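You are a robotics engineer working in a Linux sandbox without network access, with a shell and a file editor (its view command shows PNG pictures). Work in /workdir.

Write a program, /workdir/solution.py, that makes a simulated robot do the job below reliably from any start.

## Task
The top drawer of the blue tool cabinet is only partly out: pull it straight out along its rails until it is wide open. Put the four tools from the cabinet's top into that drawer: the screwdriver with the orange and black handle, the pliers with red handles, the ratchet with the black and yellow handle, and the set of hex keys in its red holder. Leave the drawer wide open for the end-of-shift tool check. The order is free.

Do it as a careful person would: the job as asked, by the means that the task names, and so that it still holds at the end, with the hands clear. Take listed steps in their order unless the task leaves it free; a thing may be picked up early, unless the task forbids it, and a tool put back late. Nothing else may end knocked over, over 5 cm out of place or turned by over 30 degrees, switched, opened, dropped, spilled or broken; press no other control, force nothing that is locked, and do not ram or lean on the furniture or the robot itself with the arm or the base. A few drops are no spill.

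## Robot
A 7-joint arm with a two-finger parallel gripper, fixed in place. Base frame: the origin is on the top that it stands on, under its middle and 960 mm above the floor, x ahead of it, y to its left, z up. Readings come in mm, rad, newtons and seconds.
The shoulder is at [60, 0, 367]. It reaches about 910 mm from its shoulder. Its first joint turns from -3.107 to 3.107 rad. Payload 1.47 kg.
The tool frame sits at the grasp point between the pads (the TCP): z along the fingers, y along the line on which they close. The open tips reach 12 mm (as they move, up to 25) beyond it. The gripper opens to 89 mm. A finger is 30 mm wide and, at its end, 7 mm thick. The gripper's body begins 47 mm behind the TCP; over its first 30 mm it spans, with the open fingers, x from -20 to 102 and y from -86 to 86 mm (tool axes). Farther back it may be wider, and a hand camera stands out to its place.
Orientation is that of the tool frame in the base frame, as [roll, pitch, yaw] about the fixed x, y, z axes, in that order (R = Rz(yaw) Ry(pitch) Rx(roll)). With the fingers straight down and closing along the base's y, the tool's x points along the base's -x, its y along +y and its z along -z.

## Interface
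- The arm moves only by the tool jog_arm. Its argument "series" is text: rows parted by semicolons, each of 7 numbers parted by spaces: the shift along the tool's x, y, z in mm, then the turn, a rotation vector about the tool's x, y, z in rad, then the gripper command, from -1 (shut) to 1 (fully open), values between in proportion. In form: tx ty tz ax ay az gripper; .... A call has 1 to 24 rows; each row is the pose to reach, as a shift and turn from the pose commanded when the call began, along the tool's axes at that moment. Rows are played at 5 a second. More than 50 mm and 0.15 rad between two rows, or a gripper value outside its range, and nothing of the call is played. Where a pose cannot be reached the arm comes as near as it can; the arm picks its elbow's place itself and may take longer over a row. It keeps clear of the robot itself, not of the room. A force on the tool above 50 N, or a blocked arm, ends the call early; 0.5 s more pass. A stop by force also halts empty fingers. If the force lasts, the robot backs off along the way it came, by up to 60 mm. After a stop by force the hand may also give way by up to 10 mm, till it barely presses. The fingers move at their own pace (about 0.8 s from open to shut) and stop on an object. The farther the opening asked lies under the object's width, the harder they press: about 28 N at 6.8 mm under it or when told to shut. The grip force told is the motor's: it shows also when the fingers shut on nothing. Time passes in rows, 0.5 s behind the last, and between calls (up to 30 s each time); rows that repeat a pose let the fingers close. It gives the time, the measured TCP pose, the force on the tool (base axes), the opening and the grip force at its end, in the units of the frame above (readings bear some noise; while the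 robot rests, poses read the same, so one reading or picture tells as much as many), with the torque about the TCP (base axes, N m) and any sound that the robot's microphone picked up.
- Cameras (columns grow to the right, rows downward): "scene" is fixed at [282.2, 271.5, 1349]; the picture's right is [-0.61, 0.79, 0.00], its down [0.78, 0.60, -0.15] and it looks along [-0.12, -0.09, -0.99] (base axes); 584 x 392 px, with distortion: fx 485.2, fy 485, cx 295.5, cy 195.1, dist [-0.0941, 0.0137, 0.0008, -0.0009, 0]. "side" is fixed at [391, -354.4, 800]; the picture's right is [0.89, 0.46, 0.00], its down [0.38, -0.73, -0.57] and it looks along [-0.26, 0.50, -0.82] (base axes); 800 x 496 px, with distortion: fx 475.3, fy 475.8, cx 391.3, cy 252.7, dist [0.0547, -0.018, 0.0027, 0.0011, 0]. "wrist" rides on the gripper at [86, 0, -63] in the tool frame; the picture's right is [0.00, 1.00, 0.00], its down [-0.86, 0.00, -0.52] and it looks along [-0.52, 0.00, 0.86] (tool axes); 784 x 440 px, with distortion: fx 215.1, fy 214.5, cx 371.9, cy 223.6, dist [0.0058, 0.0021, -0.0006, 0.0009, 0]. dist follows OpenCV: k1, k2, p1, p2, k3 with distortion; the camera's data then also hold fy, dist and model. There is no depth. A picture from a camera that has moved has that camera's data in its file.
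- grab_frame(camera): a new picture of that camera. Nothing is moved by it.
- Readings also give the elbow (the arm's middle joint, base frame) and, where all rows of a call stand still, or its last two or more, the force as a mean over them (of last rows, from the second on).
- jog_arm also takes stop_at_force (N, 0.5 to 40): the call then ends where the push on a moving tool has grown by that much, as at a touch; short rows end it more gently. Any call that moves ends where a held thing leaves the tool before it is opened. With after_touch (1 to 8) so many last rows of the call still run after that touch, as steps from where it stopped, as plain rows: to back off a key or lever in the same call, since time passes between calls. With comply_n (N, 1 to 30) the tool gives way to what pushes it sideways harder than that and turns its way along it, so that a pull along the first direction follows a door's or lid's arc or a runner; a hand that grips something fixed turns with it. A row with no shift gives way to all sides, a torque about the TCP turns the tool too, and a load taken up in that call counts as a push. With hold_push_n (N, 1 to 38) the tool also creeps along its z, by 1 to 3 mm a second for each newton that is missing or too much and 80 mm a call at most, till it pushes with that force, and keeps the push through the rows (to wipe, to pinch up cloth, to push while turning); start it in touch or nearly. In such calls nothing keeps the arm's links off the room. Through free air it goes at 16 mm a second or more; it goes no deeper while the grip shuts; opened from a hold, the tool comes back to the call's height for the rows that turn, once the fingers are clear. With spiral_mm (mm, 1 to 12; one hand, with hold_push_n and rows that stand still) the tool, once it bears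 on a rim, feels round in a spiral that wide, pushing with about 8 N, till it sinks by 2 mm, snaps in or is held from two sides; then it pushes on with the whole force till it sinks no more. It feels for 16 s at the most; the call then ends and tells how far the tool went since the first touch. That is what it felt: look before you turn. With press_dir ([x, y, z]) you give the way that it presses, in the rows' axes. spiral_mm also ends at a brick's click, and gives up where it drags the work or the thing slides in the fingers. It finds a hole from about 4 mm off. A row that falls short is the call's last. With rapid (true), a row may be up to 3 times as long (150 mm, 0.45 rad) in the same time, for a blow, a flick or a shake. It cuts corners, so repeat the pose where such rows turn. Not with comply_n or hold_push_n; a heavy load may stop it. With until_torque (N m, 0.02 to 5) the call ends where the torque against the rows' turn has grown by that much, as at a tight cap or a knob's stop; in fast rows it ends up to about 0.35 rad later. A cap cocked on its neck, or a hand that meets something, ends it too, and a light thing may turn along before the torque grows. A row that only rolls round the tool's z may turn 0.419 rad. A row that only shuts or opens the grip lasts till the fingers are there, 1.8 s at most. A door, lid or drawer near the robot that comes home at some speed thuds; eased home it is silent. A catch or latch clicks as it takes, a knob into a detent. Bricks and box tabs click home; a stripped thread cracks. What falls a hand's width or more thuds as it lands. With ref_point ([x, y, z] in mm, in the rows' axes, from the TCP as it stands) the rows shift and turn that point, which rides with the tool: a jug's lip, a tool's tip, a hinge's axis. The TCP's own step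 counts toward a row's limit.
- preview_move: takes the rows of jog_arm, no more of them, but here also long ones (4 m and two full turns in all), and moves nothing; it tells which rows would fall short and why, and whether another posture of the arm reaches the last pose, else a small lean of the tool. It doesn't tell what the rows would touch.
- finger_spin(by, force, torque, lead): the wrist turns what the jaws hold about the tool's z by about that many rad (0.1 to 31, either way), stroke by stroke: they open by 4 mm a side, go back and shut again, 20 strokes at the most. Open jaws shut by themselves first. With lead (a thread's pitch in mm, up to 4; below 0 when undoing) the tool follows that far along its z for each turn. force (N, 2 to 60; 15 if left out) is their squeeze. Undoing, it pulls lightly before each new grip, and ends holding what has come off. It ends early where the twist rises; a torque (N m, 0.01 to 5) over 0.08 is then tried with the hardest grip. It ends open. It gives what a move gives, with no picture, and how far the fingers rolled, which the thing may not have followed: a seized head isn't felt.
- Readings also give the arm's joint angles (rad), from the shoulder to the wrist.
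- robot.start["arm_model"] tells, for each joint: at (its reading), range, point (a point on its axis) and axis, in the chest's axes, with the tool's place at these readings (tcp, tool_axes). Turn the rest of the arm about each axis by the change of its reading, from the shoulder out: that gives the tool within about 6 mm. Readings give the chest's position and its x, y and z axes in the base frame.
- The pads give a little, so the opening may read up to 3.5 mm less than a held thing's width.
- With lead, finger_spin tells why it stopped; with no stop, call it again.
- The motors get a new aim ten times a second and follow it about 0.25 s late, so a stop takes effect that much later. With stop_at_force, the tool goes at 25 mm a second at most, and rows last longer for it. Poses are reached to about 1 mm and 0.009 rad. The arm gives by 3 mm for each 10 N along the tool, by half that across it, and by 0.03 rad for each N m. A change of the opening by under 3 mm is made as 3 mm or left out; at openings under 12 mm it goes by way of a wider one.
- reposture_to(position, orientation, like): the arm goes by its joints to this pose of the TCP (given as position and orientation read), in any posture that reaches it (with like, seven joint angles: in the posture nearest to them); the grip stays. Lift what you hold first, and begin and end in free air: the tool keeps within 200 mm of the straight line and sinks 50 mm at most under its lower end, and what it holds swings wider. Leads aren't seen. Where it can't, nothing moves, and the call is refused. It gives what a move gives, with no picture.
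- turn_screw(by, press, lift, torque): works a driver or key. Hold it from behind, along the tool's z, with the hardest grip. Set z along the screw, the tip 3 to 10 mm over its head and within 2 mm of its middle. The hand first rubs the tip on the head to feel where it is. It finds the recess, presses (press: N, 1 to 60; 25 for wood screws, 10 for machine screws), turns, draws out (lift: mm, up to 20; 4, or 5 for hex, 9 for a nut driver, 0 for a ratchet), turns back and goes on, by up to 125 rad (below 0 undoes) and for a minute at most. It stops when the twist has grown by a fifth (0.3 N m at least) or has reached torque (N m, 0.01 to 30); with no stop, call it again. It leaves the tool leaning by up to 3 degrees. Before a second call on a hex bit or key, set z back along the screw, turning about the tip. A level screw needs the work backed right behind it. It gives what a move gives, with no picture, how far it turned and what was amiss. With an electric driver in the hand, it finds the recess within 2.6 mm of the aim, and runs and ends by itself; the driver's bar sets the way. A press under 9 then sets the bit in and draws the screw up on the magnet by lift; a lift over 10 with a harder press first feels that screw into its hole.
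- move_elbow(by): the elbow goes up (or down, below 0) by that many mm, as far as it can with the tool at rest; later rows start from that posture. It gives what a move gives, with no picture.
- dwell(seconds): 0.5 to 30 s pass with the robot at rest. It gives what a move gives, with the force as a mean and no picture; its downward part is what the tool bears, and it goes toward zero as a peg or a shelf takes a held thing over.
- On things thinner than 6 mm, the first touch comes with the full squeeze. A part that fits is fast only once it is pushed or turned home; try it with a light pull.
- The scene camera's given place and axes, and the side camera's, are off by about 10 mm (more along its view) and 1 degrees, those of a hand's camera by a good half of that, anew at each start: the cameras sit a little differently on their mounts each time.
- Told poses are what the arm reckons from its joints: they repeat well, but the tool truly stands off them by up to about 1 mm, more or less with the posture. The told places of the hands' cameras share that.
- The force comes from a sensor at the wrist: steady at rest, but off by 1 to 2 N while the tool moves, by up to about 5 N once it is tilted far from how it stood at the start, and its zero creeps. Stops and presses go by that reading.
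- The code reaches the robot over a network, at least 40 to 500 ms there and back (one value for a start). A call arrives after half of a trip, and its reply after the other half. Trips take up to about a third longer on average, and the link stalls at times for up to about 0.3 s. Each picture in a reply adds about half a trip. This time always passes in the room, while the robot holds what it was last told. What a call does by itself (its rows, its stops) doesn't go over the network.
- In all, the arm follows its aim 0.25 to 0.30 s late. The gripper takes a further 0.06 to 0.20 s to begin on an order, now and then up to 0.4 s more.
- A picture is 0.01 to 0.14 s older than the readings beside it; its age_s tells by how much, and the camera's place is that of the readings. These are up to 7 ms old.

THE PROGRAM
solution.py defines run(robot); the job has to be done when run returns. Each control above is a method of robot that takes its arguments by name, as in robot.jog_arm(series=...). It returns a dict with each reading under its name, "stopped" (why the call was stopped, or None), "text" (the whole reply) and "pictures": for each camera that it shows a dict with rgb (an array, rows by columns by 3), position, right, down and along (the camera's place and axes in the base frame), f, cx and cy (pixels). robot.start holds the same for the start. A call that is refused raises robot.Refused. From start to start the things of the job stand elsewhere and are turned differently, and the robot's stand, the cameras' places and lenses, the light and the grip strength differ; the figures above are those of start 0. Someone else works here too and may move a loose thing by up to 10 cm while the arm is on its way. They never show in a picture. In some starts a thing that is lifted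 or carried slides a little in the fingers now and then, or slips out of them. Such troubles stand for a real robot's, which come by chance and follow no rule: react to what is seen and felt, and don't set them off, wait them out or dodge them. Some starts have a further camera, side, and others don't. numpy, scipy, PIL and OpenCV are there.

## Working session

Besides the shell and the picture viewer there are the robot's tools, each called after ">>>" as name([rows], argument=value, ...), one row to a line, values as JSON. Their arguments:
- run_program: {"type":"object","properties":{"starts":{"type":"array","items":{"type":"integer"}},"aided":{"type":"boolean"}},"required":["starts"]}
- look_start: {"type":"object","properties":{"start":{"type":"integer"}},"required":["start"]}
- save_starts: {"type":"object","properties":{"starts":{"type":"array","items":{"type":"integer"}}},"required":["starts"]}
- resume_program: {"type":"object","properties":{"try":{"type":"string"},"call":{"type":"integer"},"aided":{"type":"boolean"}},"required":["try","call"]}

Start 0 reads:
time_s: 0.0
position: [271.2, 457.2, 259.9]
orientation: [-3.141, 0.0, -3.141]
contact_force: [0.0, 0.0, 0.0]
torque: [0.0, 0.0, 0.0]
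gripper_width: 88.8
finger_force: 0.0
joint angles: [1.028, 0.185, 0.115, 2.016, -0.026, 0.942, -1.984]
elbow: [109.1, 92.9, 644.9]
chest position: [-0.0, 0.1, 367.0]
chest axes: [[1.0, 0.0, 0.0], [0.0, 1.0, 0.0], [0.0, 0.0, 1.0]]
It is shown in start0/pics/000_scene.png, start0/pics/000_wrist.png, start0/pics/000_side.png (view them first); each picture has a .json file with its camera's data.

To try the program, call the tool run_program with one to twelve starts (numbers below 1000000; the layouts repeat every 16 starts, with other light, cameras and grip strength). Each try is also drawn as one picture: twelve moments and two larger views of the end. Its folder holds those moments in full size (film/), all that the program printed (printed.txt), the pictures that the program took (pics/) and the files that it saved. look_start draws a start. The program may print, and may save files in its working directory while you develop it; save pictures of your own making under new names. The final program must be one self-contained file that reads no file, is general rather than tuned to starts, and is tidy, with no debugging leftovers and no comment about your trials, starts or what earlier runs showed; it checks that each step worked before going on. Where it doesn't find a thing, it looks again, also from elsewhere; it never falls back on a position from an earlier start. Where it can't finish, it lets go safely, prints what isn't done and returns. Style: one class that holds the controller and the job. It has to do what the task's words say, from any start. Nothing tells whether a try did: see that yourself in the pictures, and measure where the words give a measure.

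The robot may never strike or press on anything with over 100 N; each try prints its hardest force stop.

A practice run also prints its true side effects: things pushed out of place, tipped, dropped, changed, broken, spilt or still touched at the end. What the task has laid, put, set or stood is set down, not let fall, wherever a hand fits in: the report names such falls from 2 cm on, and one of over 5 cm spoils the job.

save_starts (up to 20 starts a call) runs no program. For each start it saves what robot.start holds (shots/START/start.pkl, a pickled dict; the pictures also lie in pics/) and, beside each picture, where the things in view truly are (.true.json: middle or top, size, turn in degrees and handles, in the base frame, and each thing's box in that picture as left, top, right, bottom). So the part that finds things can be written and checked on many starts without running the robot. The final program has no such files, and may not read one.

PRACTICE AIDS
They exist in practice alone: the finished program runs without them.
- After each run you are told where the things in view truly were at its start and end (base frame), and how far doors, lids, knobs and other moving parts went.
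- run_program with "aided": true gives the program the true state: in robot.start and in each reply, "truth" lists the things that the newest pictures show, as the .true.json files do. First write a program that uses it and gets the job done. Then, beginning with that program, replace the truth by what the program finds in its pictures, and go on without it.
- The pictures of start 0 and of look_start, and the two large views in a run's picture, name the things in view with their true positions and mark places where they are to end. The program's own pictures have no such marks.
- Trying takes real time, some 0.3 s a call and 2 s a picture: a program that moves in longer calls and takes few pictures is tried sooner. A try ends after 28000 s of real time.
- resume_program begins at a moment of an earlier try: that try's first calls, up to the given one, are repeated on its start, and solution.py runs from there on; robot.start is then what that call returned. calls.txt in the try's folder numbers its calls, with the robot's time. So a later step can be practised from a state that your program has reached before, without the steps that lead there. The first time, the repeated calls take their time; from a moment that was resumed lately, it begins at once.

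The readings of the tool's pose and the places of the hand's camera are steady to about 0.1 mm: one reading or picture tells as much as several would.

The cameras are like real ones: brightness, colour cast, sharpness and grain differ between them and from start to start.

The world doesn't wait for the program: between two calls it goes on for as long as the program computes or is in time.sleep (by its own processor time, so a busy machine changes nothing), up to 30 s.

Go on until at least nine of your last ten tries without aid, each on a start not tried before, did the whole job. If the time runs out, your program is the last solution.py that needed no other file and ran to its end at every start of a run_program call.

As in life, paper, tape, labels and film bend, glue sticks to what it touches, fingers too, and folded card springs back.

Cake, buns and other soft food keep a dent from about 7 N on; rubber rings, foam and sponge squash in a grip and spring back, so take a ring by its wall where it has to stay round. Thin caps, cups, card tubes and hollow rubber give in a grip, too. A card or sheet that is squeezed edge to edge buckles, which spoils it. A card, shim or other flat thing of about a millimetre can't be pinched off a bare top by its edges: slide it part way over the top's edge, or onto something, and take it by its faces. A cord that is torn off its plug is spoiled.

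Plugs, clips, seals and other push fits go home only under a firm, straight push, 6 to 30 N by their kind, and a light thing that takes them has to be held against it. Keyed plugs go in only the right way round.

```bash
cd /workdir; ls -laR . | head -50; cat start0/pics/*.json; nproc; free -g; python3 -c "import cv2, scipy, numpy; print(cv2.__version__, scipy.__version__, numpy.__version__)"; pip list 2>/dev/null
```

```text
.:
total 16
drwxr-xr-x  4 agent agent 4096 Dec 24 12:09 .
drwxr-xr-x 22 root  root  4096 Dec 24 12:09 ..
drwxr-xr-x  2 agent agent 4096 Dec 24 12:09 pics
drwxr-xr-x  3 agent agent 4096 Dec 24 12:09 start0

./pics:
total 8
drwxr-xr-x 2 agent agent 4096 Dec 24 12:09 .
drwxr-xr-x 4 agent agent 4096 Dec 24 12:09 ..

./start0:
total 12
drwxr-xr-x 3 agent agent 4096 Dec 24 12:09 .
drwxr-xr-x 4 agent agent 4096 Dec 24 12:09 ..
drwxr-xr-x 2 agent agent 4096 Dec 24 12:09 pics

./start0/pics:
total 1240
drwxr-xr-x 2 agent agent   4096 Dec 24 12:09 .
drwxr-xr-x 3 agent agent   4096 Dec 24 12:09 ..
-rw-r--r-- 1 agent agent    274 Jan  1  1970 000_scene.json
-rw-r--r-- 1 agent agent 315278 Jan  1  1970 000_scene.png
-rw-r--r-- 1 agent agent    271 Jan  1  1970 000_side.json
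-rw-r--r-- 1 agent agent 530003 Jan  1  1970 000_side.png
-rw-r--r-- 1 agent agent    272 Jan  1  1970 000_wrist.json
-rw-r--r-- 1 agent agent 400354 Jan  1  1970 000_wrist.png
{"position": [282.2, 271.5, 1349.0], "right": [-0.6105, 0.792, 0.0], "down": [0.7835, 0.6039, -0.1467], "along": [-0.1162, -0.0895, -0.9892], "f": 485.2, "cx": 295.5, "cy": 195.1, "fy": 485.0, "dist": [-0.0941, 0.0137, 0.0008, -0.0009, 0], "model": "radial", "age_s": 0.041}{"position": [391.0, -354.4, 800.0], "right": [0.8869, 0.4619, 0.0], "down": [0.3804, -0.7304, -0.5673], "along": [-0.262, 0.5031, -0.8235], "f": 475.3, "cx": 391.3, "cy": 252.7, "fy": 475.8, "dist": [0.0547, -0.018, 0.0027, 0.0011, 0], "model": "radial", "age_s": 0.028}{"position": [185.4, 457.9, 322.8], "right": [0.0011, 1.0, -0.0008], "down": [0.8558, -0.0005, 0.5173], "along": [0.5173, -0.0012, -0.8559], "f": 215.1, "cx": 371.9, "cy": 223.6, "fy": 214.5, "dist": [0.0058, 0.0021, -0.0006, 0.0009, 0], "model": "radial", "age_s": 0.031}2
               total        used        free      shared  buff/cache   available
Mem:               3           0           3           0           0           3
Swap:              0           0           0
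4.12.0 1.16.1 2.3.5
```

View /workdir/start0/pics/000_scene.png

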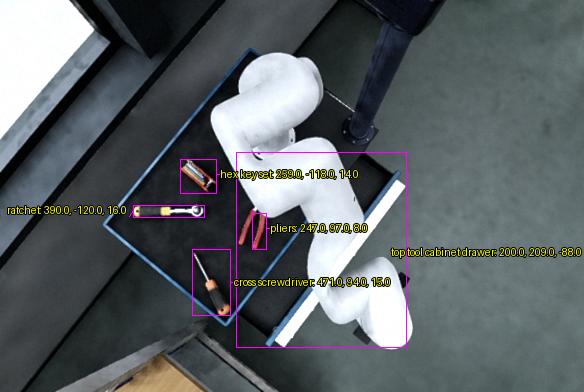

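View /workdir/start0/pics/000_wrist.png

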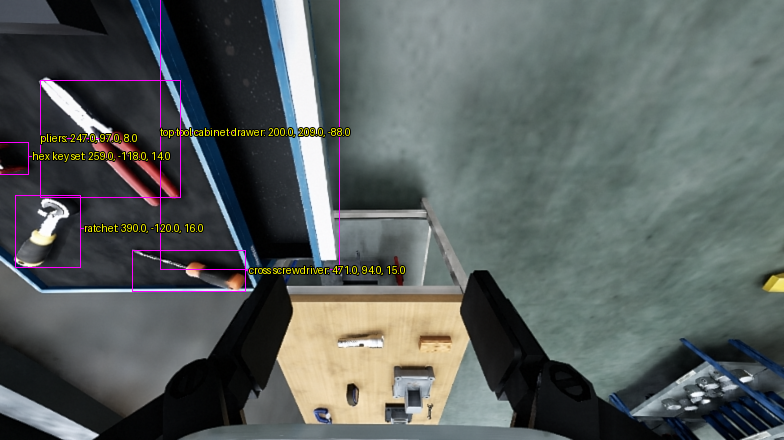

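View /workdir/start0/pics/000_side.png

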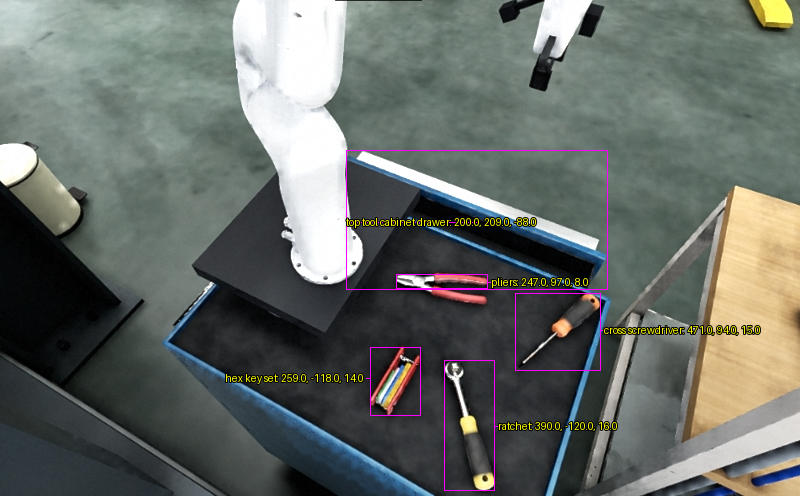

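>>> save_starts(starts=[0,1,2,3,4,5,6,7,8,9,10,11,12,13,14,15])

```text
shots/0: start.pkl, pics/000_scene.true.json, pics/000_wrist.true.json, pics/000_side.true.json
shots/1: start.pkl, pics/000_scene.true.json, pics/000_wrist.true.json, pics/000_side.true.json
shots/2: start.pkl, pics/000_scene.true.json, pics/000_wrist.true.json, pics/000_side.true.json
shots/3: start.pkl, pics/000_scene.true.json, pics/000_wrist.true.json, pics/000_side.true.json
shots/4: start.pkl, pics/000_scene.true.json, pics/000_wrist.true.json, pics/000_side.true.json
shots/5: start.pkl, pics/000_scene.true.json, pics/000_wrist.true.json, pics/000_side.true.json
shots/6: start.pkl, pics/000_scene.true.json, pics/000_wrist.true.json, pics/000_side.true.json
shots/7: start.pkl, pics/000_scene.true.json, pics/000_wrist.true.json, pics/000_side.true.json
shots/8: start.pkl, pics/000_scene.true.json, pics/000_wrist.true.json, pics/000_side.true.json
shots/9: start.pkl, pics/000_scene.true.json, pics/000_wrist.true.json, pics/000_side.true.json
shots/10: start.pkl, pics/000_scene.true.json, pics/000_wrist.true.json, pics/000_side.true.json
shots/11: start.pkl, pics/000_scene.true.json, pics/000_wrist.true.json, pics/000_side.true.json
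shots/12: start.pkl, pics/000_scene.true.json, pics/000_wrist.true.json, pics/000_side.true.json
shots/13: start.pkl, pics/000_scene.true.json, pics/000_wrist.true.json, pics/000_side.true.json
shots/14: start.pkl, pics/000_scene.true.json, pics/000_wrist.true.json, pics/000_side.true.json
shots/15: start.pkl, pics/000_scene.true.json, pics/000_wrist.true.json, pics/000_side.true.json
```

```bash
cd /workdir; ls -R shots/0; cat shots/0/pics/000_scene.true.json; echo; python3 -c "
import pickle
s=pickle.load(open('shots/0/start.pkl','rb'))
for k,v in s.items():
    if k=='pictures':
        for c,p in v.items(): print(c,{a:(b if a!='rgb' else b.shape) for a,b in p.items()})
    else: print(k,':',v)
"
```

```text
shots/0:
pics
start.pkl

shots/0/pics:
000_scene.json
000_scene.png
000_scene.true.json
000_side.json
000_side.png
000_side.true.json
000_wrist.json
000_wrist.png
000_wrist.true.json
{"time_s": 0.0, "things": [{"name": "top tool cabinet drawer", "centre": [200.0, 209.0, -88.0], "handles": [[200.0, 372.0, -48.0]], "moves": "slides", "axis": [0.0, 1.0, 0.0], "now": 130.0, "shut_open": [0.0, 375.0], "box": [236, 152, 406, 347]}, {"name": "cross screwdriver", "centre": [471.0, 94.0, 15.0], "size": [204.0, 34.0, 31.0], "yaw": -112.0, "tilt": 0, "foot_top_z": [0.0, 31.0], "handles": [[492.0, 146.0, 15.0]], "box": [192, 249, 230, 315]}, {"name": "pliers", "centre": [247.0, 97.0, 8.0], "size": [173.0, 40.0, 16.0], "yaw": -160.0, "tilt": 1, "foot_top_z": [-2.0, 17.0], "handles": [[287.0, 103.0, 7.0]], "box": [252, 213, 266, 249]}, {"name": "ratchet", "centre": [390.0, -120.0, 16.0], "size": [199.0, 34.0, 32.0], "yaw": 129.0, "tilt": 0, "foot_top_z": [0.0, 32.0], "handles": [[423.0, -161.0, 12.0]], "box": [133, 205, 204, 217]}, {"name": "hex key set", "centre": [259.0, -118.0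, 14.0], "size": [105.0, 36.0, 28.0], "yaw": 88.0, "tilt": 0, "foot_top_z": [0.0, 28.0], "box": [180, 159, 216, 193]}]}
stopped : None
text : time_s: 0.0
position: [271.2, 457.2, 259.9]
orientation: [-3.141, 0.0, -3.141]
contact_force: [0.0, 0.0, 0.0]
torque: [0.0, 0.0, 0.0]
gripper_width: 88.8
finger_force: 0.0
joint angles: [1.028, 0.185, 0.115, 2.016, -0.026, 0.942, -1.984]
elbow: [109.1, 92.9, 644.9]
chest position: [-0.0, 0.1, 367.0]
chest axes: [[1.0, 0.0, 0.0], [0.0, 1.0, 0.0], [0.0, 0.0, 1.0]]
time_s : 0.0
position : [271.2, 457.2, 259.9]
orientation : [-3.141, 0.0, -3.141]
contact_force : [0.0, 0.0, 0.0]
torque : [0.0, 0.0, 0.0]
gripper_width : 88.8
finger_force : 0.0
joint angles : [1.028, 0.185, 0.115, 2.016, -0.026, 0.942, -1.984]
elbow : [109.1, 92.9, 644.9]
chest position : [-0.0, 0.1, 367.0]
chest axes : [[1.0, 0.0, 0.0], [0.0, 1.0, 0.0], [0.0, 0.0, 1.0]]
scene {'position': array([ 282.2,  271.5, 1349. ]), 'right': array([-0.6105,  0.792 ,  0.    ]), 'down': array([ 0.7835,  0.6039, -0.1467]), 'along': array([-0.1162, -0.0895, -0.9892]), 'f': 485.2, 'cx': 295.5, 'cy': 195.1, 'fy': 485.0, 'dist': array([-0.0941,  0.0137,  0.0008, -0.0009,  0.    ]), 'model': 'radial', 'age_s': 0.041, 'rgb': (392, 584, 3)}
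wrist {'position': array([185.4, 457.9, 322.8]), 'right': array([ 1.1e-03,  1.0e+00, -8.0e-04]), 'down': array([ 8.558e-01, -5.000e-04,  5.173e-01]), 'along': array([ 0.5173, -0.0012, -0.8559]), 'f': 215.1, 'cx': 371.9, 'cy': 223.6, 'fy': 214.5, 'dist': array([ 0.0058,  0.0021, -0.0006,  0.0009,  0.    ]), 'model': 'radial', 'age_s': 0.031, 'rgb': (440, 784, 3)}
side {'position': array([ 391. , -354.4,  800. ]), 'right': array([0.8869, 0.4619, 0.    ]), 'down': array([ 0.3804, -0.7304, -0.5673]), 'along': array([-0.262 ,  0.5031, -0.8235]), 'f': 475.3, 'cx': 391.3, 'cy': 252.7, 'fy': 475.8, 'dist': array([ 0.0547, -0.018 ,  0.0027,  0.0011,  0.    ]), 'model': 'radial', 'age_s': 0.028, 'rgb': (496, 800, 3)}
arm_model : {'at': [1.02817, 0.18518, 0.11519, 2.01551, -0.02618, 0.94248, -1.98479], 'range': [[-3.05433, 3.05433], [-2.02458, 2.05949], [-3.05433, 3.05433], [-0.05236, 3.15905], [-3.05433, 3.05433], [-1.65806, 3.10669], [-3.05433, 3.05433]], 'point': [[60.0, 0.0, 0.0], [60.0, 0.0, 0.0], [87.9, 46.2, 288.0], [109.2, 93.2, 278.4], [240.8, 387.7, 139.7], [240.8, 387.7, 139.7], [271.3, 457.3, 42.7]], 'axis': [[0.0, 0.0, 1.0], [-0.8563, 0.5164, 0.0], [0.0951, 0.1577, 0.9829], [-0.909, 0.4162, 0.0212], [0.3254, 0.7406, -0.5879], [-0.9155, 0.4022, 0.0], [-0.0001, -0.0002, -1.0]], 'slides': [False, False, False, False, False, False, False], 'tcp': [271.3, 457.3, -107.1], 'tool_axes': [[-1.0, -0.0001, 0.0001], [-0.0001, 1.0, -0.0002], [-0.0001, -0.0002, -1.0]]}
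```

```bash
cd /workdir; python3 -c "
import pickle,json,glob
for i in range(16):
    s=pickle.load(open(f'shots/{i}/start.pkl','rb'))
    print('==',i,s['position'],s['orientation'],s['joint angles'],[(c,p['rgb'].shape[:2],round(p['f']),p['position'].round().tolist()) for c,p in s['pictures'].items()])
    th={}
    for f in glob.glob(f'shots/{i}/pics/*.true.json'):
        for t in json.load(open(f))['things']: th[t['name']]=t
    for n,t in sorted(th.items()):
        t.pop('box'); t.pop('name'); print('  ',n,t)
"
python3 -c "
import cv2,numpy as np
for cam in ['scene','side','wrist']:
    ims=[]
    for i in range(16):
        im=cv2.imread(f'/workdir/shots/{i}/pics/000_{cam}.png')
        im=cv2.resize(im,(500,330)); cv2.putText(im,str(i),(5,25),0,0.8,(0,255,255),2); ims.append(im)
    cv2.imwrite(f'/workdir/pics/all_{cam}.png',np.vstack([np.hstack(ims[r*4:r*4+4]) for r in range(4)]))
"
```

```text
== 0 [271.2, 457.2, 259.9] [-3.141, 0.0, -3.141] [1.028, 0.185, 0.115, 2.016, -0.026, 0.942, -1.984] [('scene', (392, 584), 485, [282.0, 272.0, 1349.0]), ('wrist', (440, 784), 215, [185.0, 458.0, 323.0]), ('side', (496, 800), 475, [391.0, -354.0, 800.0])]
   cross screwdriver {'centre': [471.0, 94.0, 15.0], 'size': [204.0, 34.0, 31.0], 'yaw': -112.0, 'tilt': 0, 'foot_top_z': [0.0, 31.0], 'handles': [[492.0, 146.0, 15.0]]}
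   hex key set {'centre': [259.0, -118.0, 14.0], 'size': [105.0, 36.0, 28.0], 'yaw': 88.0, 'tilt': 0, 'foot_top_z': [0.0, 28.0]}
   pliers {'centre': [247.0, 97.0, 8.0], 'size': [173.0, 40.0, 16.0], 'yaw': -160.0, 'tilt': 1, 'foot_top_z': [-2.0, 17.0], 'handles': [[287.0, 103.0, 7.0]]}
   ratchet {'centre': [390.0, -120.0, 16.0], 'size': [199.0, 34.0, 32.0], 'yaw': 129.0, 'tilt': 0, 'foot_top_z': [0.0, 32.0], 'handles': [[423.0, -161.0, 12.0]]}
   top tool cabinet drawer {'centre': [200.0, 209.0, -88.0], 'handles': [[200.0, 372.0, -48.0]], 'moves': 'slides', 'axis': [0.0, 1.0, 0.0], 'now': 130.0, 'shut_open': [0.0, 375.0]}
== 1 [461.4, 34.9, 298.4] [-3.141, 0.0, -3.14] [1.477, -0.658, -1.211, 2.286, -0.66, 1.206, -2.525] [('scene', (392, 584), 471, [152.0, 172.0, 978.0]), ('wrist', (440, 784), 215, [375.0, 35.0, 361.0]), ('side', (496, 800), 667, [126.0, 905.0, 928.0])]
   cross screwdriver {'centre': [402.0, -266.0, 15.0], 'size': [204.0, 34.0, 31.0], 'yaw': -108.0, 'tilt': 0, 'foot_top_z': [0.0, 31.0], 'handles': [[419.0, -212.0, 15.0]]}
   hex key set {'centre': [178.0, -431.0, 14.0], 'size': [105.0, 36.0, 28.0], 'yaw': -39.0, 'tilt': 0, 'foot_top_z': [0.0, 28.0]}
   pliers {'centre': [234.0, -340.0, 8.0], 'size': [173.0, 40.0, 16.0], 'yaw': -74.0, 'tilt': 1, 'foot_top_z': [-2.0, 17.0], 'handles': [[231.0, -299.0, 7.0]]}
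   ratchet {'centre': [179.0, -141.0, 16.0], 'size': [199.0, 34.0, 32.0], 'yaw': 51.0, 'tilt': 0, 'foot_top_z': [0.0, 32.0], 'handles': [[146.0, -182.0, 12.0]]}
   top tool cabinet drawer {'centre': [289.0, 6.0, -88.0], 'handles': [[404.0, 122.0, -48.0]], 'moves': 'slides', 'axis': [0.71, 0.71, 0.0], 'now': 130.0, 'shut_open': [0.0, 375.0]}
== 2 [499.9, 104.1, 217.4] [-3.141, 0.0, -3.14] [-1.11, 0.522, 1.417, 2.229, -0.656, 0.939, -2.431] [('scene', (392, 584), 461, [185.0, 251.0, 990.0]), ('wrist', (440, 784), 215, [414.0, 104.0, 280.0]), ('side', (496, 800), 552, [932.0, -252.0, 740.0])]
   cross screwdriver {'centre': [460.0, -176.0, 15.0], 'size': [204.0, 34.0, 31.0], 'yaw': 45.0, 'tilt': 1, 'foot_top_z': [-2.0, 33.0], 'handles': [[420.0, -216.0, 16.0]]}
   hex key set {'centre': [279.0, -399.0, 14.0], 'size': [105.0, 36.0, 28.0], 'yaw': -2.0, 'tilt': 0, 'foot_top_z': [0.0, 28.0]}
   pliers {'centre': [236.0, 32.0, 8.0], 'size': [173.0, 40.0, 16.0], 'yaw': -85.0, 'tilt': 1, 'foot_top_z': [-2.0, 17.0], 'handles': [[239.0, 73.0, 7.0]]}
   ratchet {'centre': [265.0, -233.0, 16.0], 'size': [199.0, 34.0, 32.0], 'yaw': 119.0, 'tilt': 0, 'foot_top_z': [0.0, 32.0], 'handles': [[290.0, -279.0, 12.0]]}
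   top tool cabinet drawer {'centre': [360.0, 77.0, -88.0], 'handles': [[475.0, 193.0, -48.0]], 'moves': 'slides', 'axis': [0.71, 0.71, 0.0], 'now': 130.0, 'shut_open': [0.0, 375.0]}
== 3 [384.4, 149.3, 244.8] [3.141, 0.001, 3.138] [1.248, -0.375, -0.805, 2.557, -0.349, 0.881, -2.431] [('scene', (392, 584), 334, [-88.0, 394.0, 929.0]), ('wrist', (440, 784), 215, [298.0, 149.0, 308.0]), ('side', (496, 800), 558, [718.0, -234.0, 684.0])]
   cross screwdriver {'centre': [484.0, 53.0, 15.0], 'size': [204.0, 34.0, 31.0], 'yaw': -97.0, 'tilt': 0, 'foot_top_z': [0.0, 31.0], 'handles': [[491.0, 109.0, 15.0]]}
   hex key set {'centre': [448.0, -94.0, 14.0], 'size': [105.0, 36.0, 28.0], 'yaw': 10.0, 'tilt': 0, 'foot_top_z': [0.0, 28.0]}
   pliers {'centre': [382.0, 106.0, 8.0], 'size': [173.0, 40.0, 16.0], 'yaw': -96.0, 'tilt': 1, 'foot_top_z': [-2.0, 17.0], 'handles': [[394.0, 145.0, 7.0]]}
   ratchet {'centre': [282.0, 33.0, 16.0], 'size': [199.0, 34.0, 32.0], 'yaw': -90.0, 'tilt': 0, 'foot_top_z': [0.0, 32.0], 'handles': [[282.0, 86.0, 12.0]]}
   top tool cabinet drawer {'centre': [200.0, 209.0, -88.0], 'handles': [[200.0, 372.0, -48.0]], 'moves': 'slides', 'axis': [0.0, 1.0, 0.0], 'now': 130.0, 'shut_open': [0.0, 375.0]}
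== 4 [497.6, -194.0, 229.4] [3.141, 0.002, 3.14] [-0.229, 0.155, -0.194, 2.154, 0.04, 0.834, 2.697] [('scene', (392, 584), 482, [345.0, 232.0, 1013.0]), ('wrist', (440, 784), 215, [411.0, -194.0, 292.0]), ('side', (496, 800), 667, [755.0, 1032.0, 747.0])]
   cross screwdriver {'centre': [447.0, -202.0, 15.0], 'size': [204.0, 34.0, 31.0], 'yaw': -136.0, 'tilt': 0, 'foot_top_z': [0.0, 31.0], 'handles': [[487.0, -163.0, 15.0]]}
   hex key set {'centre': [150.0, -235.0, 14.0], 'size': [105.0, 36.0, 28.0], 'yaw': 60.0, 'tilt': 0, 'foot_top_z': [0.0, 28.0]}
   pliers {'centre': [268.0, 27.0, 8.0], 'size': [173.0, 40.0, 16.0], 'yaw': -148.0, 'tilt': 1, 'foot_top_z': [-2.0, 17.0], 'handles': [[306.0, 42.0, 7.0]]}
   ratchet {'centre': [356.0, -122.0, 16.0], 'size': [199.0, 34.0, 32.0], 'yaw': -176.0, 'tilt': 0, 'foot_top_z': [0.0, 32.0], 'handles': [[408.0, -119.0, 12.0]]}
   top tool cabinet drawer {'centre': [360.0, 77.0, -88.0], 'handles': [[475.0, 192.0, -48.0]], 'moves': 'slides', 'axis': [0.71, 0.71, 0.0], 'now': 130.0, 'shut_open': [0.0, 375.0]}Traceback (most recent call last):
  File "<string>", line 10, in <module>
    t.pop('box'); t.pop('name'); print('  ',n,t)
    ~~~~~^^^^^^^
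KeyError: 'box'
```

View /workdir/pics/all_scene.png

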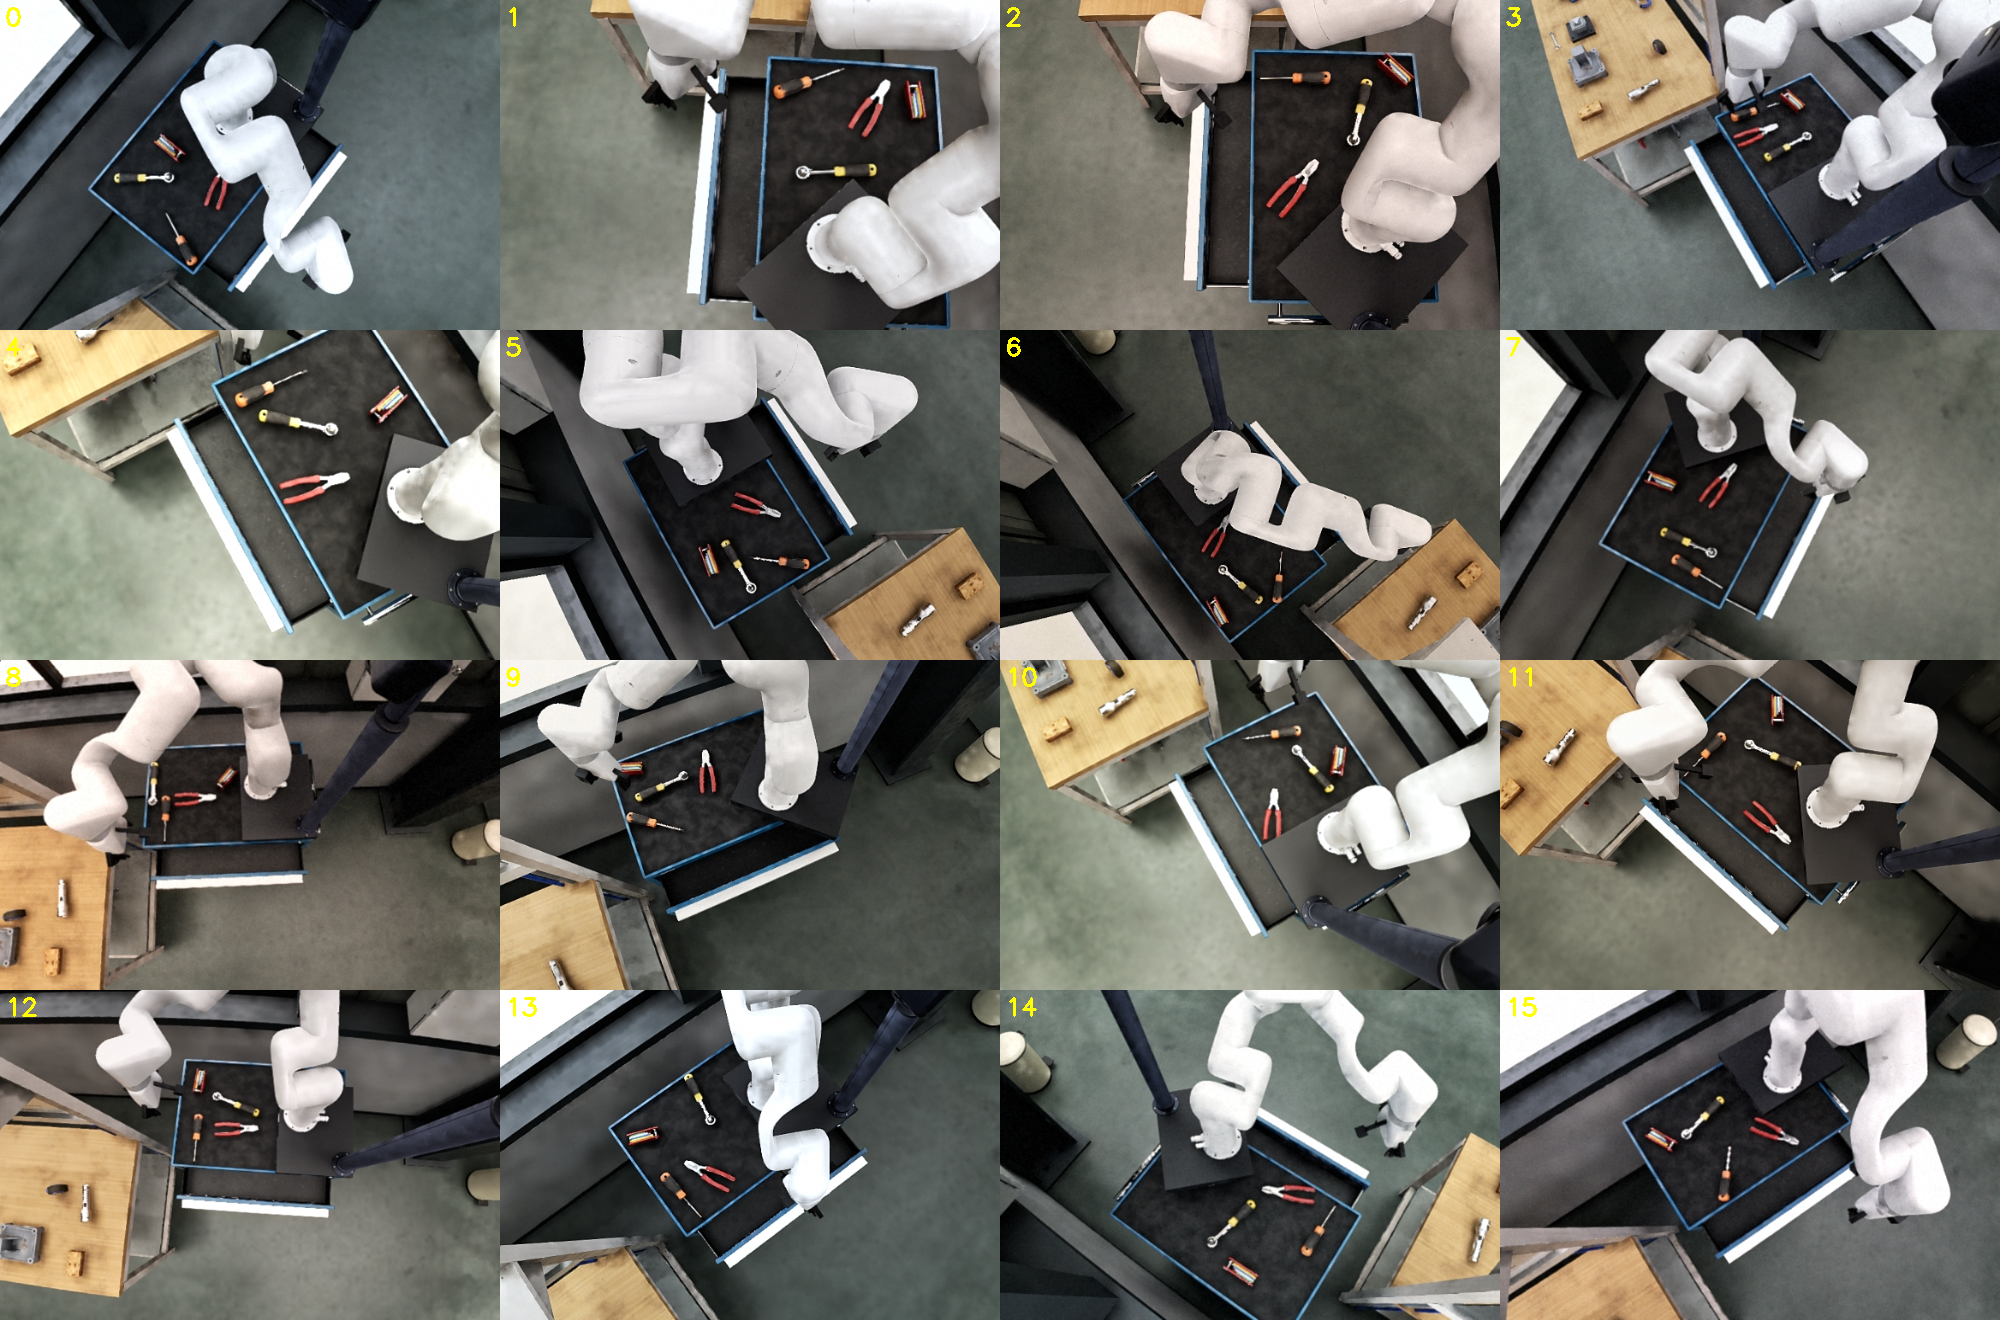

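View /workdir/pics/all_side.png

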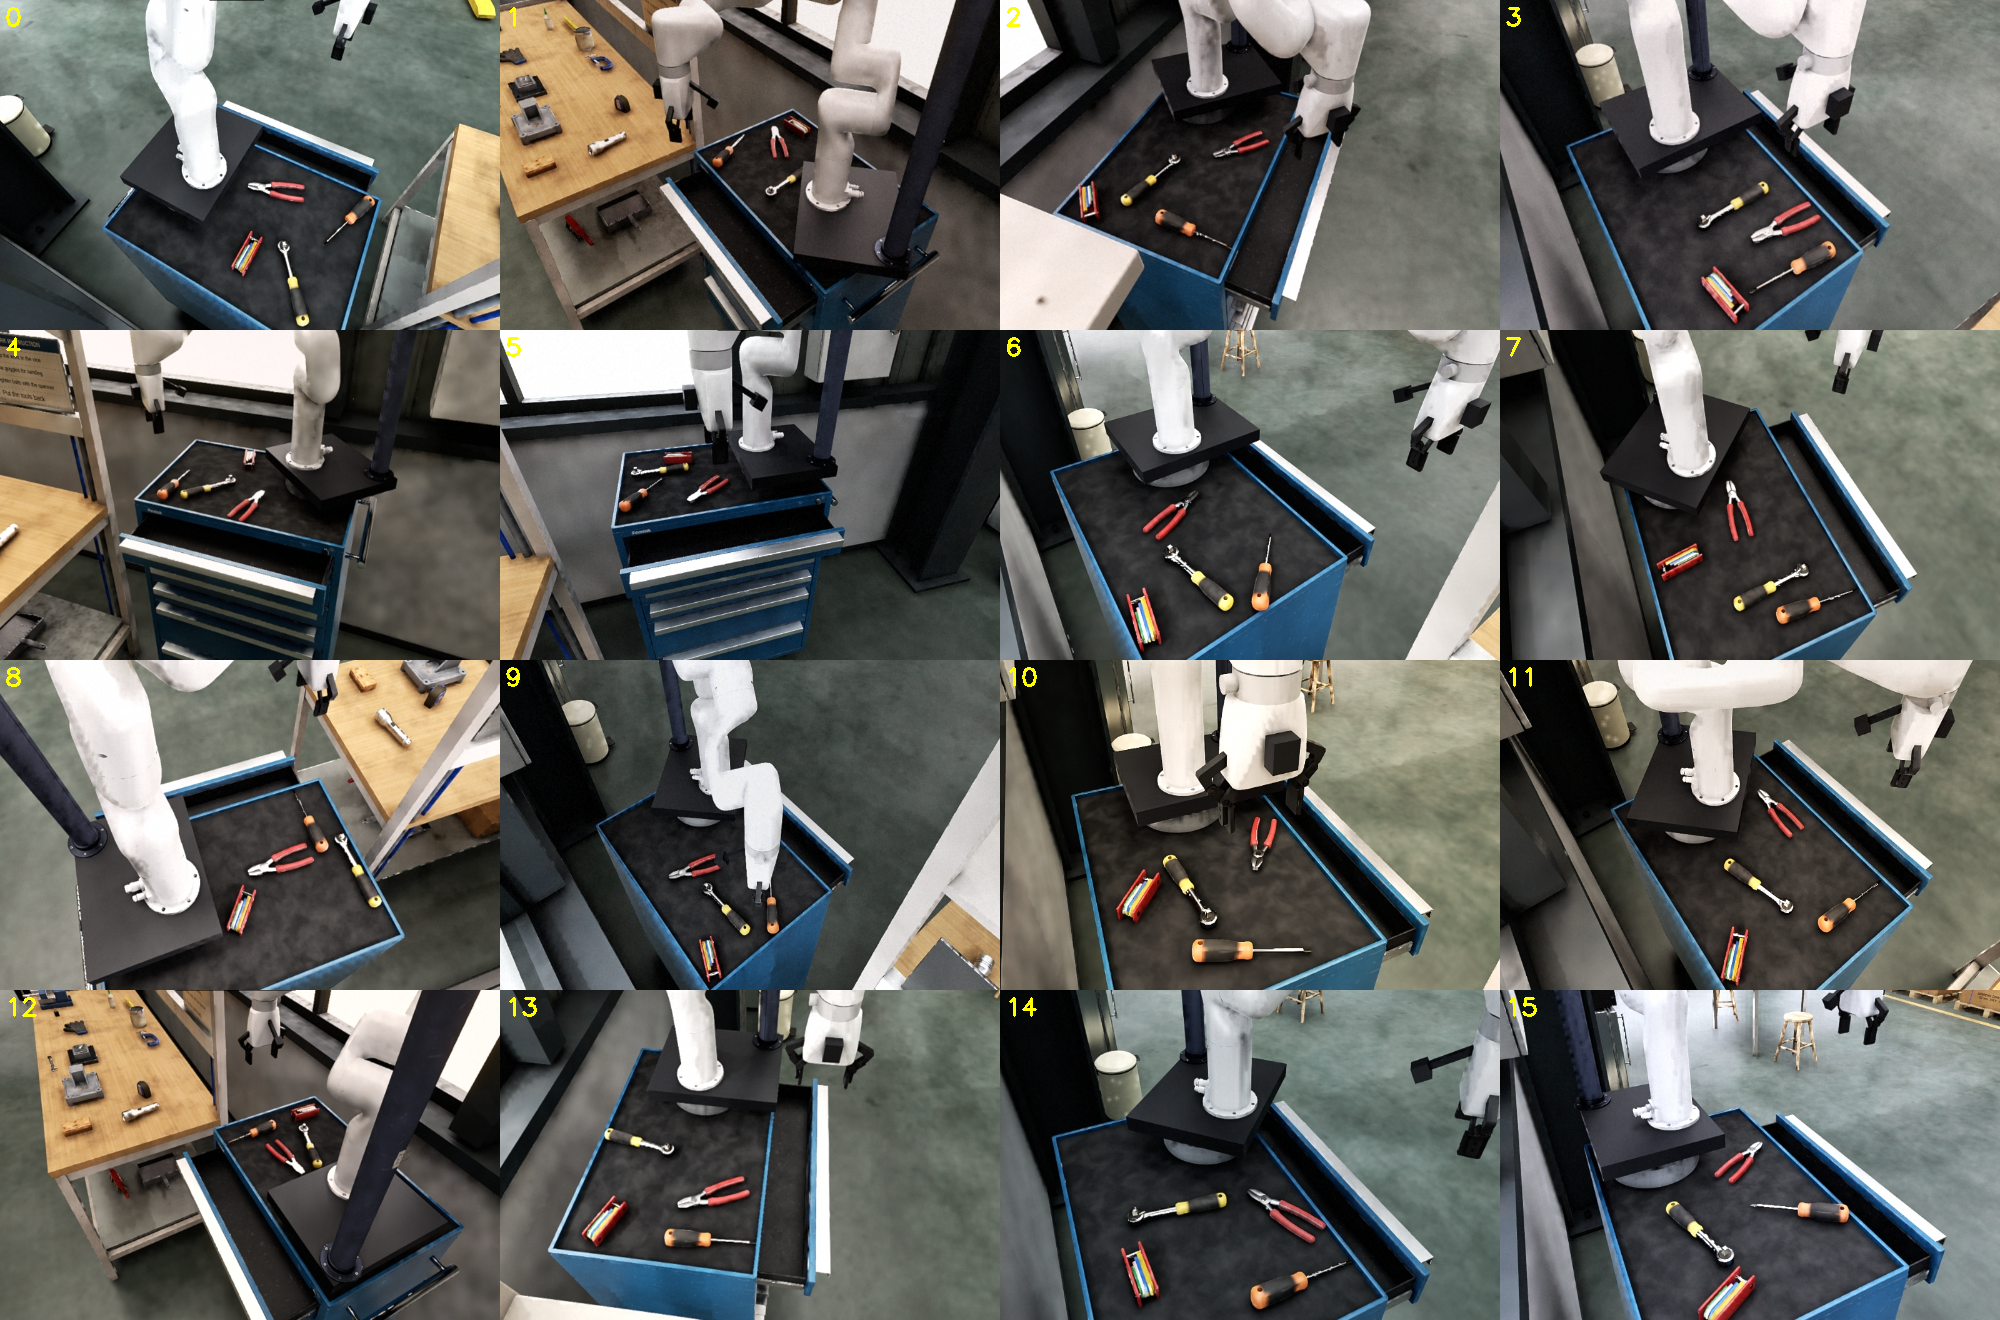

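```bash
cd /workdir; python3 -c "
import pickle,json,glob
import numpy as np
for i in range(16):
    s=pickle.load(open(f'shots/{i}/start.pkl','rb'))
    print('==',i,s['position'],s['joint angles'],[(c,p['rgb'].shape[:2],round(p['f']),p['position'].round().tolist()) for c,p in s['pictures'].items() if c!='wrist'])
    th={}
    for f in glob.glob(f'shots/{i}/pics/*.true.json'):
        for t in json.load(open(f))['things']: th[t['name']]=t
    d=th['top tool cabinet drawer']; print('   drawer',d['centre'],d['handles'],d['axis'],d['now'])
    a=np.array(d['axis'][:2]);a/=np.linalg.norm(a); b=np.array([a[1],-a[0]]); h=np.array(d['handles'][0][:2])
    print('   base in cab', round(-h@b), round(-h@a))
    for n,t in sorted(th.items()):
        if 'drawer' in n: continue
        c=np.array(t['centre'][:2])
        print('  ',n[:6],t['centre'],t['yaw'],'cab',round((c-h)@b),round((c-h)@a),'r',round(np.linalg.norm(c-[60,0])),end=';')
    print()
"
```

```text
== 0 [271.2, 457.2, 259.9] [1.028, 0.185, 0.115, 2.016, -0.026, 0.942, -1.984] [('scene', (392, 584), 485, [282.0, 272.0, 1349.0]), ('side', (496, 800), 475, [391.0, -354.0, 800.0])]
   drawer [200.0, 209.0, -88.0] [[200.0, 372.0, -48.0]] [0.0, 1.0, 0.0] 130.0
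   base in cab -200 -372
   cross  [471.0, 94.0, 15.0] -112.0 cab 271 -278 r 422;   hex ke [259.0, -118.0, 14.0] 88.0 cab 59 -490 r 231;   pliers [247.0, 97.0, 8.0] -160.0 cab 47 -275 r 211;   ratche [390.0, -120.0, 16.0] 129.0 cab 190 -492 r 351;
== 1 [461.4, 34.9, 298.4] [1.477, -0.658, -1.211, 2.286, -0.66, 1.206, -2.525] [('scene', (392, 584), 471, [152.0, 172.0, 978.0]), ('side', (496, 800), 667, [126.0, 905.0, 928.0])]
   drawer [289.0, 6.0, -88.0] [[404.0, 122.0, -48.0]] [0.71, 0.71, 0.0] 130.0
   base in cab -199 -372
   cross  [402.0, -266.0, 15.0] -108.0 cab 273 -276 r 433;   hex ke [178.0, -431.0, 14.0] -39.0 cab 231 -551 r 447;   pliers [234.0, -340.0, 8.0] -74.0 cab 206 -447 r 382;   ratche [179.0, -141.0, 16.0] 51.0 cab 27 -345 r 185;
== 2 [499.9, 104.1, 217.4] [-1.11, 0.522, 1.417, 2.229, -0.656, 0.939, -2.431] [('scene', (392, 584), 461, [185.0, 251.0, 990.0]), ('side', (496, 800), 552, [932.0, -252.0, 740.0])]
   drawer [360.0, 77.0, -88.0] [[475.0, 193.0, -48.0]] [0.71, 0.71, 0.0] 130.0
   base in cab -199 -472
   cross  [460.0, -176.0, 15.0] 45.0 cab 250 -272 r 437;   hex ke [279.0, -399.0, 14.0] -2.0 cab 280 -557 r 455;   pliers [236.0, 32.0, 8.0] -85.0 cab -55 -283 r 179;   ratche [265.0, -233.0, 16.0] 119.0 cab 153 -450 r 310;
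== 3 [384.4, 149.3, 244.8] [1.248, -0.375, -0.805, 2.557, -0.349, 0.881, -2.431] [('scene', (392, 584), 334, [-88.0, 394.0, 929.0]), ('side', (496, 800), 558, [718.0, -234.0, 684.0])]
   drawer [200.0, 209.0, -88.0] [[200.0, 372.0, -48.0]] [0.0, 1.0, 0.0] 130.0
   base in cab -200 -372
   cross  [484.0, 53.0, 15.0] -97.0 cab 284 -319 r 427;   hex ke [448.0, -94.0, 14.0] 10.0 cab 248 -466 r 399;   pliers [382.0, 106.0, 8.0] -96.0 cab 182 -266 r 339;   ratche [282.0, 33.0, 16.0] -90.0 cab 82 -339 r 224;
== 4 [497.6, -194.0, 229.4] [-0.229, 0.155, -0.194, 2.154, 0.04, 0.834, 2.697] [('scene', (392, 584), 482, [345.0, 232.0, 1013.0]), ('side', (496, 800), 667, [755.0, 1032.0, 747.0])]
   drawer [360.0, 77.0, -88.0] [[475.0, 192.0, -48.0]] [0.71, 0.71, 0.0] 130.0
   base in cab -200 -472
   cross  [447.0, -202.0, 15.0] -136.0 cab 259 -298 r 437;   hex ke [150.0, -235.0, 14.0] 60.0 cab 72 -532 r 252;   pliers [268.0, 27.0, 8.0] -148.0 cab -30 -263 r 210;   ratche [356.0, -122.0, 16.0] -176.0 cab 138 -306 r 320;
== 5 [258.9, 350.7, 269.9] [0.949, -0.148, 0.105, 2.375, 0.019, 0.913, -2.101] [('scene', (392, 584), 317, [351.0, 15.0, 964.0]), ('side', (496, 800), 472, [360.0, 930.0, 537.0])]
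   drawer [200.0, 209.0, -88.0] [[200.0, 372.0, -48.0]] [0.0, 1.0, 0.0] 130.0
   base in cab -200 -372
   cross  [453.0, 54.0, 15.0] -127.0 cab 253 -318 r 397;   hex ke [331.0, -144.0, 14.0] 170.0 cab 131 -516 r 307;   pliers [261.0, 80.0, 8.0] 40.0 cab 61 -292 r 216;   ratche [400.0, -70.0, 16.0] 0.0 cab 200 -442 r 347;
== 6 [560.0, 311.6, 214.9] [0.19, 0.555, 0.443, 1.672, -0.276, 0.977, -2.41] [('scene', (392, 584), 417, [384.0, -69.0, 1352.0]), ('side', (496, 800), 580, [845.0, -339.0, 600.0])]
   drawer [200.0, 159.0, -88.0] [[200.0, 322.0, -48.0]] [0.0, 1.0, 0.0] 130.0
   base in cab -200 -322
   cross  [457.0, -4.0, 15.0] 136.0 cab 257 -326 r 397;   hex ke [423.0, -262.0, 14.0] 171.0 cab 223 -584 r 448;   pliers [207.0, -85.0, 8.0] 113.0 cab 7 -407 r 170;   ratche [395.0, -137.0, 16.0] -168.0 cab 195 -459 r 362;
== 7 [371.1, 241.7, 263.0] [0.691, -0.169, -0.031, 2.419, -0.007, 0.89, -2.477] [('scene', (392, 584), 485, [540.0, -19.0, 1371.0]), ('side', (496, 800), 599, [432.0, -533.0, 852.0])]
   drawer [360.0, 77.0, -88.0] [[475.0, 193.0, -48.0]] [0.71, 0.71, 0.0] 130.0
   base in cab -199 -472
   cross  [472.0, -191.0, 15.0] 41.0 cab 269 -274 r 454;   hex ke [133.0, -229.0, 14.0] -128.0 cab 57 -540 r 240;   pliers [207.0, -36.0, 8.0] 127.0 cab -28 -351 r 151;   ratche [362.0, -196.0, 16.0] 49.0 cab 195 -355 r 360;
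== 8 [476.8, 240.3, 285.6] [0.18, 0.086, 0.351, 2.068, -0.035, 0.993, -2.592] [('scene', (392, 584), 303, [119.0, 404.0, 998.0]), ('side', (496, 800), 564, [118.0, -331.0, 846.0])]
   drawer [200.0, 209.0, -88.0] [[200.0, 372.0, -48.0]] [0.0, 1.0, 0.0] 130.0
   base in cab -200 -372
   cross  [450.0, 100.0, 15.0] 90.0 cab 250 -272 r 403;   hex ke [199.0, -74.0, 14.0] 50.0 cab -1 -446 r 157;   pliers [331.0, 16.0, 8.0] -179.0 cab 131 -356 r 271;   ratche [510.0, -69.0, 16.0] 91.0 cab 310 -441 r 455;
== 9 [247.9, -433.7, 234.7] [-1.087, 0.127, -0.077, 2.171, 0.014, 0.845, 1.969] [('scene', (392, 584), 363, [477.0, 75.0, 997.0]), ('side', (496, 800), 636, [275.0, -936.0, 1083.0])]
   drawer [218.0, -64.0, -88.0] [[334.0, 51.0, -48.0]] [0.71, 0.71, 0.0] 130.0
   base in cab -200 -272
   cross  [275.0, -350.0, 15.0] 98.0 cab 242 -325 r 411;   hex ke [122.0, -541.0, 14.0] -66.0 cab 269 -569 r 545;   pliers [25.0, -267.0, 8.0] -152.0 cab 6 -443 r 269;   ratche [141.0, -394.0, 16.0] 140.0 cab 178 -451 r 402;
== 10 [462.7, -7.8, 279.6] [1.368, -0.616, -1.25, 2.321, -0.649, 1.133, -2.646] [('scene', (392, 584), 364, [65.0, 302.0, 998.0]), ('side', (496, 800), 663, [867.0, -208.0, 591.0])]
   drawer [200.0, 209.0, -88.0] [[200.0, 372.0, -48.0]] [0.0, 1.0, 0.0] 130.0
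   base in cab -200 -372
   cross  [464.0, -15.0, 15.0] 69.0 cab 264 -387 r 404;   hex ke [269.0, -164.0, 14.0] 140.0 cab 69 -536 r 266;   pliers [213.0, 114.0, 8.0] -34.0 cab 13 -258 r 191;   ratche [290.0, -73.0, 16.0] 8.0 cab 90 -445 r 241;
== 11 [461.6, -33.3, 263.0] [1.398, -0.749, -1.321, 2.33, -0.794, 1.178, -2.609] [('scene', (392, 584), 378, [291.0, 215.0, 995.0]), ('side', (496, 800), 570, [233.0, -619.0, 794.0])]
   drawer [324.0, 42.0, -88.0] [[440.0, 157.0, -48.0]] [0.71, 0.71, 0.0] 130.0
   base in cab -200 -422
   cross  [424.0, -212.0, 15.0] 45.0 cab 250 -272 r 421;   hex ke [172.0, -370.0, 14.0] 87.0 cab 183 -562 r 387;   pliers [230.0, 29.0, 8.0] 134.0 cab -58 -239 r 172;   ratche [200.0, -206.0, 16.0] -29.0 cab 87 -426 r 249;
== 12 [533.8, 19.1, 237.4] [-1.269, 0.749, 1.497, 2.101, -0.841, 1.141, -2.505] [('scene', (392, 584), 296, [209.0, 301.0, 1001.0]), ('side', (496, 800), 505, [-331.0, 527.0, 746.0])]
   drawer [200.0, 209.0, -88.0] [[200.0, 372.0, -48.0]] [0.0, 1.0, 0.0] 130.0
   base in cab -200 -372
   cross  [450.0, 100.0, 15.0] 90.0 cab 250 -272 r 403;   hex ke [462.0, -146.0, 14.0] 86.0 cab 262 -518 r 428;   pliers [296.0, 52.0, 8.0] -174.0 cab 96 -320 r 242;   ratche [307.0, -58.0, 16.0] -19.0 cab 107 -430 r 254;
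== 13 [199.3, 309.5, 242.7] [1.033, -0.323, 0.117, 2.627, 0.049, 0.838, -2.033] [('scene', (392, 584), 485, [350.0, 314.0, 1343.0]), ('side', (496, 800), 575, [808.0, 226.0, 764.0])]
   drawer [200.0, 209.0, -88.0] [[200.0, 372.0, -48.0]] [0.0, 1.0, 0.0] 130.0
   base in cab -200 -372
   cross  [471.0, 100.0, 15.0] 96.0 cab 271 -272 r 423;   hex ke [458.0, -148.0, 14.0] 159.0 cab 258 -520 r 425;   pliers [355.0, 81.0, 8.0] -64.0 cab 155 -291 r 306;   ratche [234.0, -140.0, 16.0] 80.0 cab 34 -512 r 223;
== 14 [515.9, -137.9, 237.1] [-2.138, -1.037, 1.524, 2.065, 1.072, 1.361, 2.119] [('scene', (392, 584), 455, [72.0, -510.0, 1260.0]), ('side', (496, 800), 667, [360.0, -770.0, 630.0])]
   drawer [218.0, -64.0, -88.0] [[334.0, 51.0, -48.0]] [0.71, 0.71, 0.0] 130.0
   base in cab -200 -272
   cross  [318.0, -318.0, 15.0] 45.0 cab 250 -272 r 409;   hex ke [45.0, -405.0, 14.0] 137.0 cab 118 -527 r 405;   pliers [244.0, -177.0, 8.0] 161.0 cab 98 -225 r 255;   ratche [41.0, -252.0, 16.0] -146.0 cab 7 -421 r 253;
== 15 [527.0, -85.8, 250.1] [0.241, 0.119, -0.431, 2.145, 0.063, 0.888, 2.911] [('scene', (392, 584), 346, [398.0, -360.0, 977.0]), ('side', (496, 800), 633, [-170.0, -851.0, 551.0])]
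   drawer [309.0, -200.0, -88.0] [[472.0, -200.0, -48.0]] [1.0, 0.0, 0.0] 130.0
   base in cab -200 -472
   cross  [213.0, -327.0, 15.0] 141.0 cab 127 -259 r 361;   hex ke [-7.0, -453.0, 14.0] 26.0 cab 253 -479 r 458;   pliers [196.0, -119.0, 8.0] 31.0 cab -81 -276 r 181;   ratche [4.0, -291.0, 16.0] -75.0 cab 91 -468 r 296;
```

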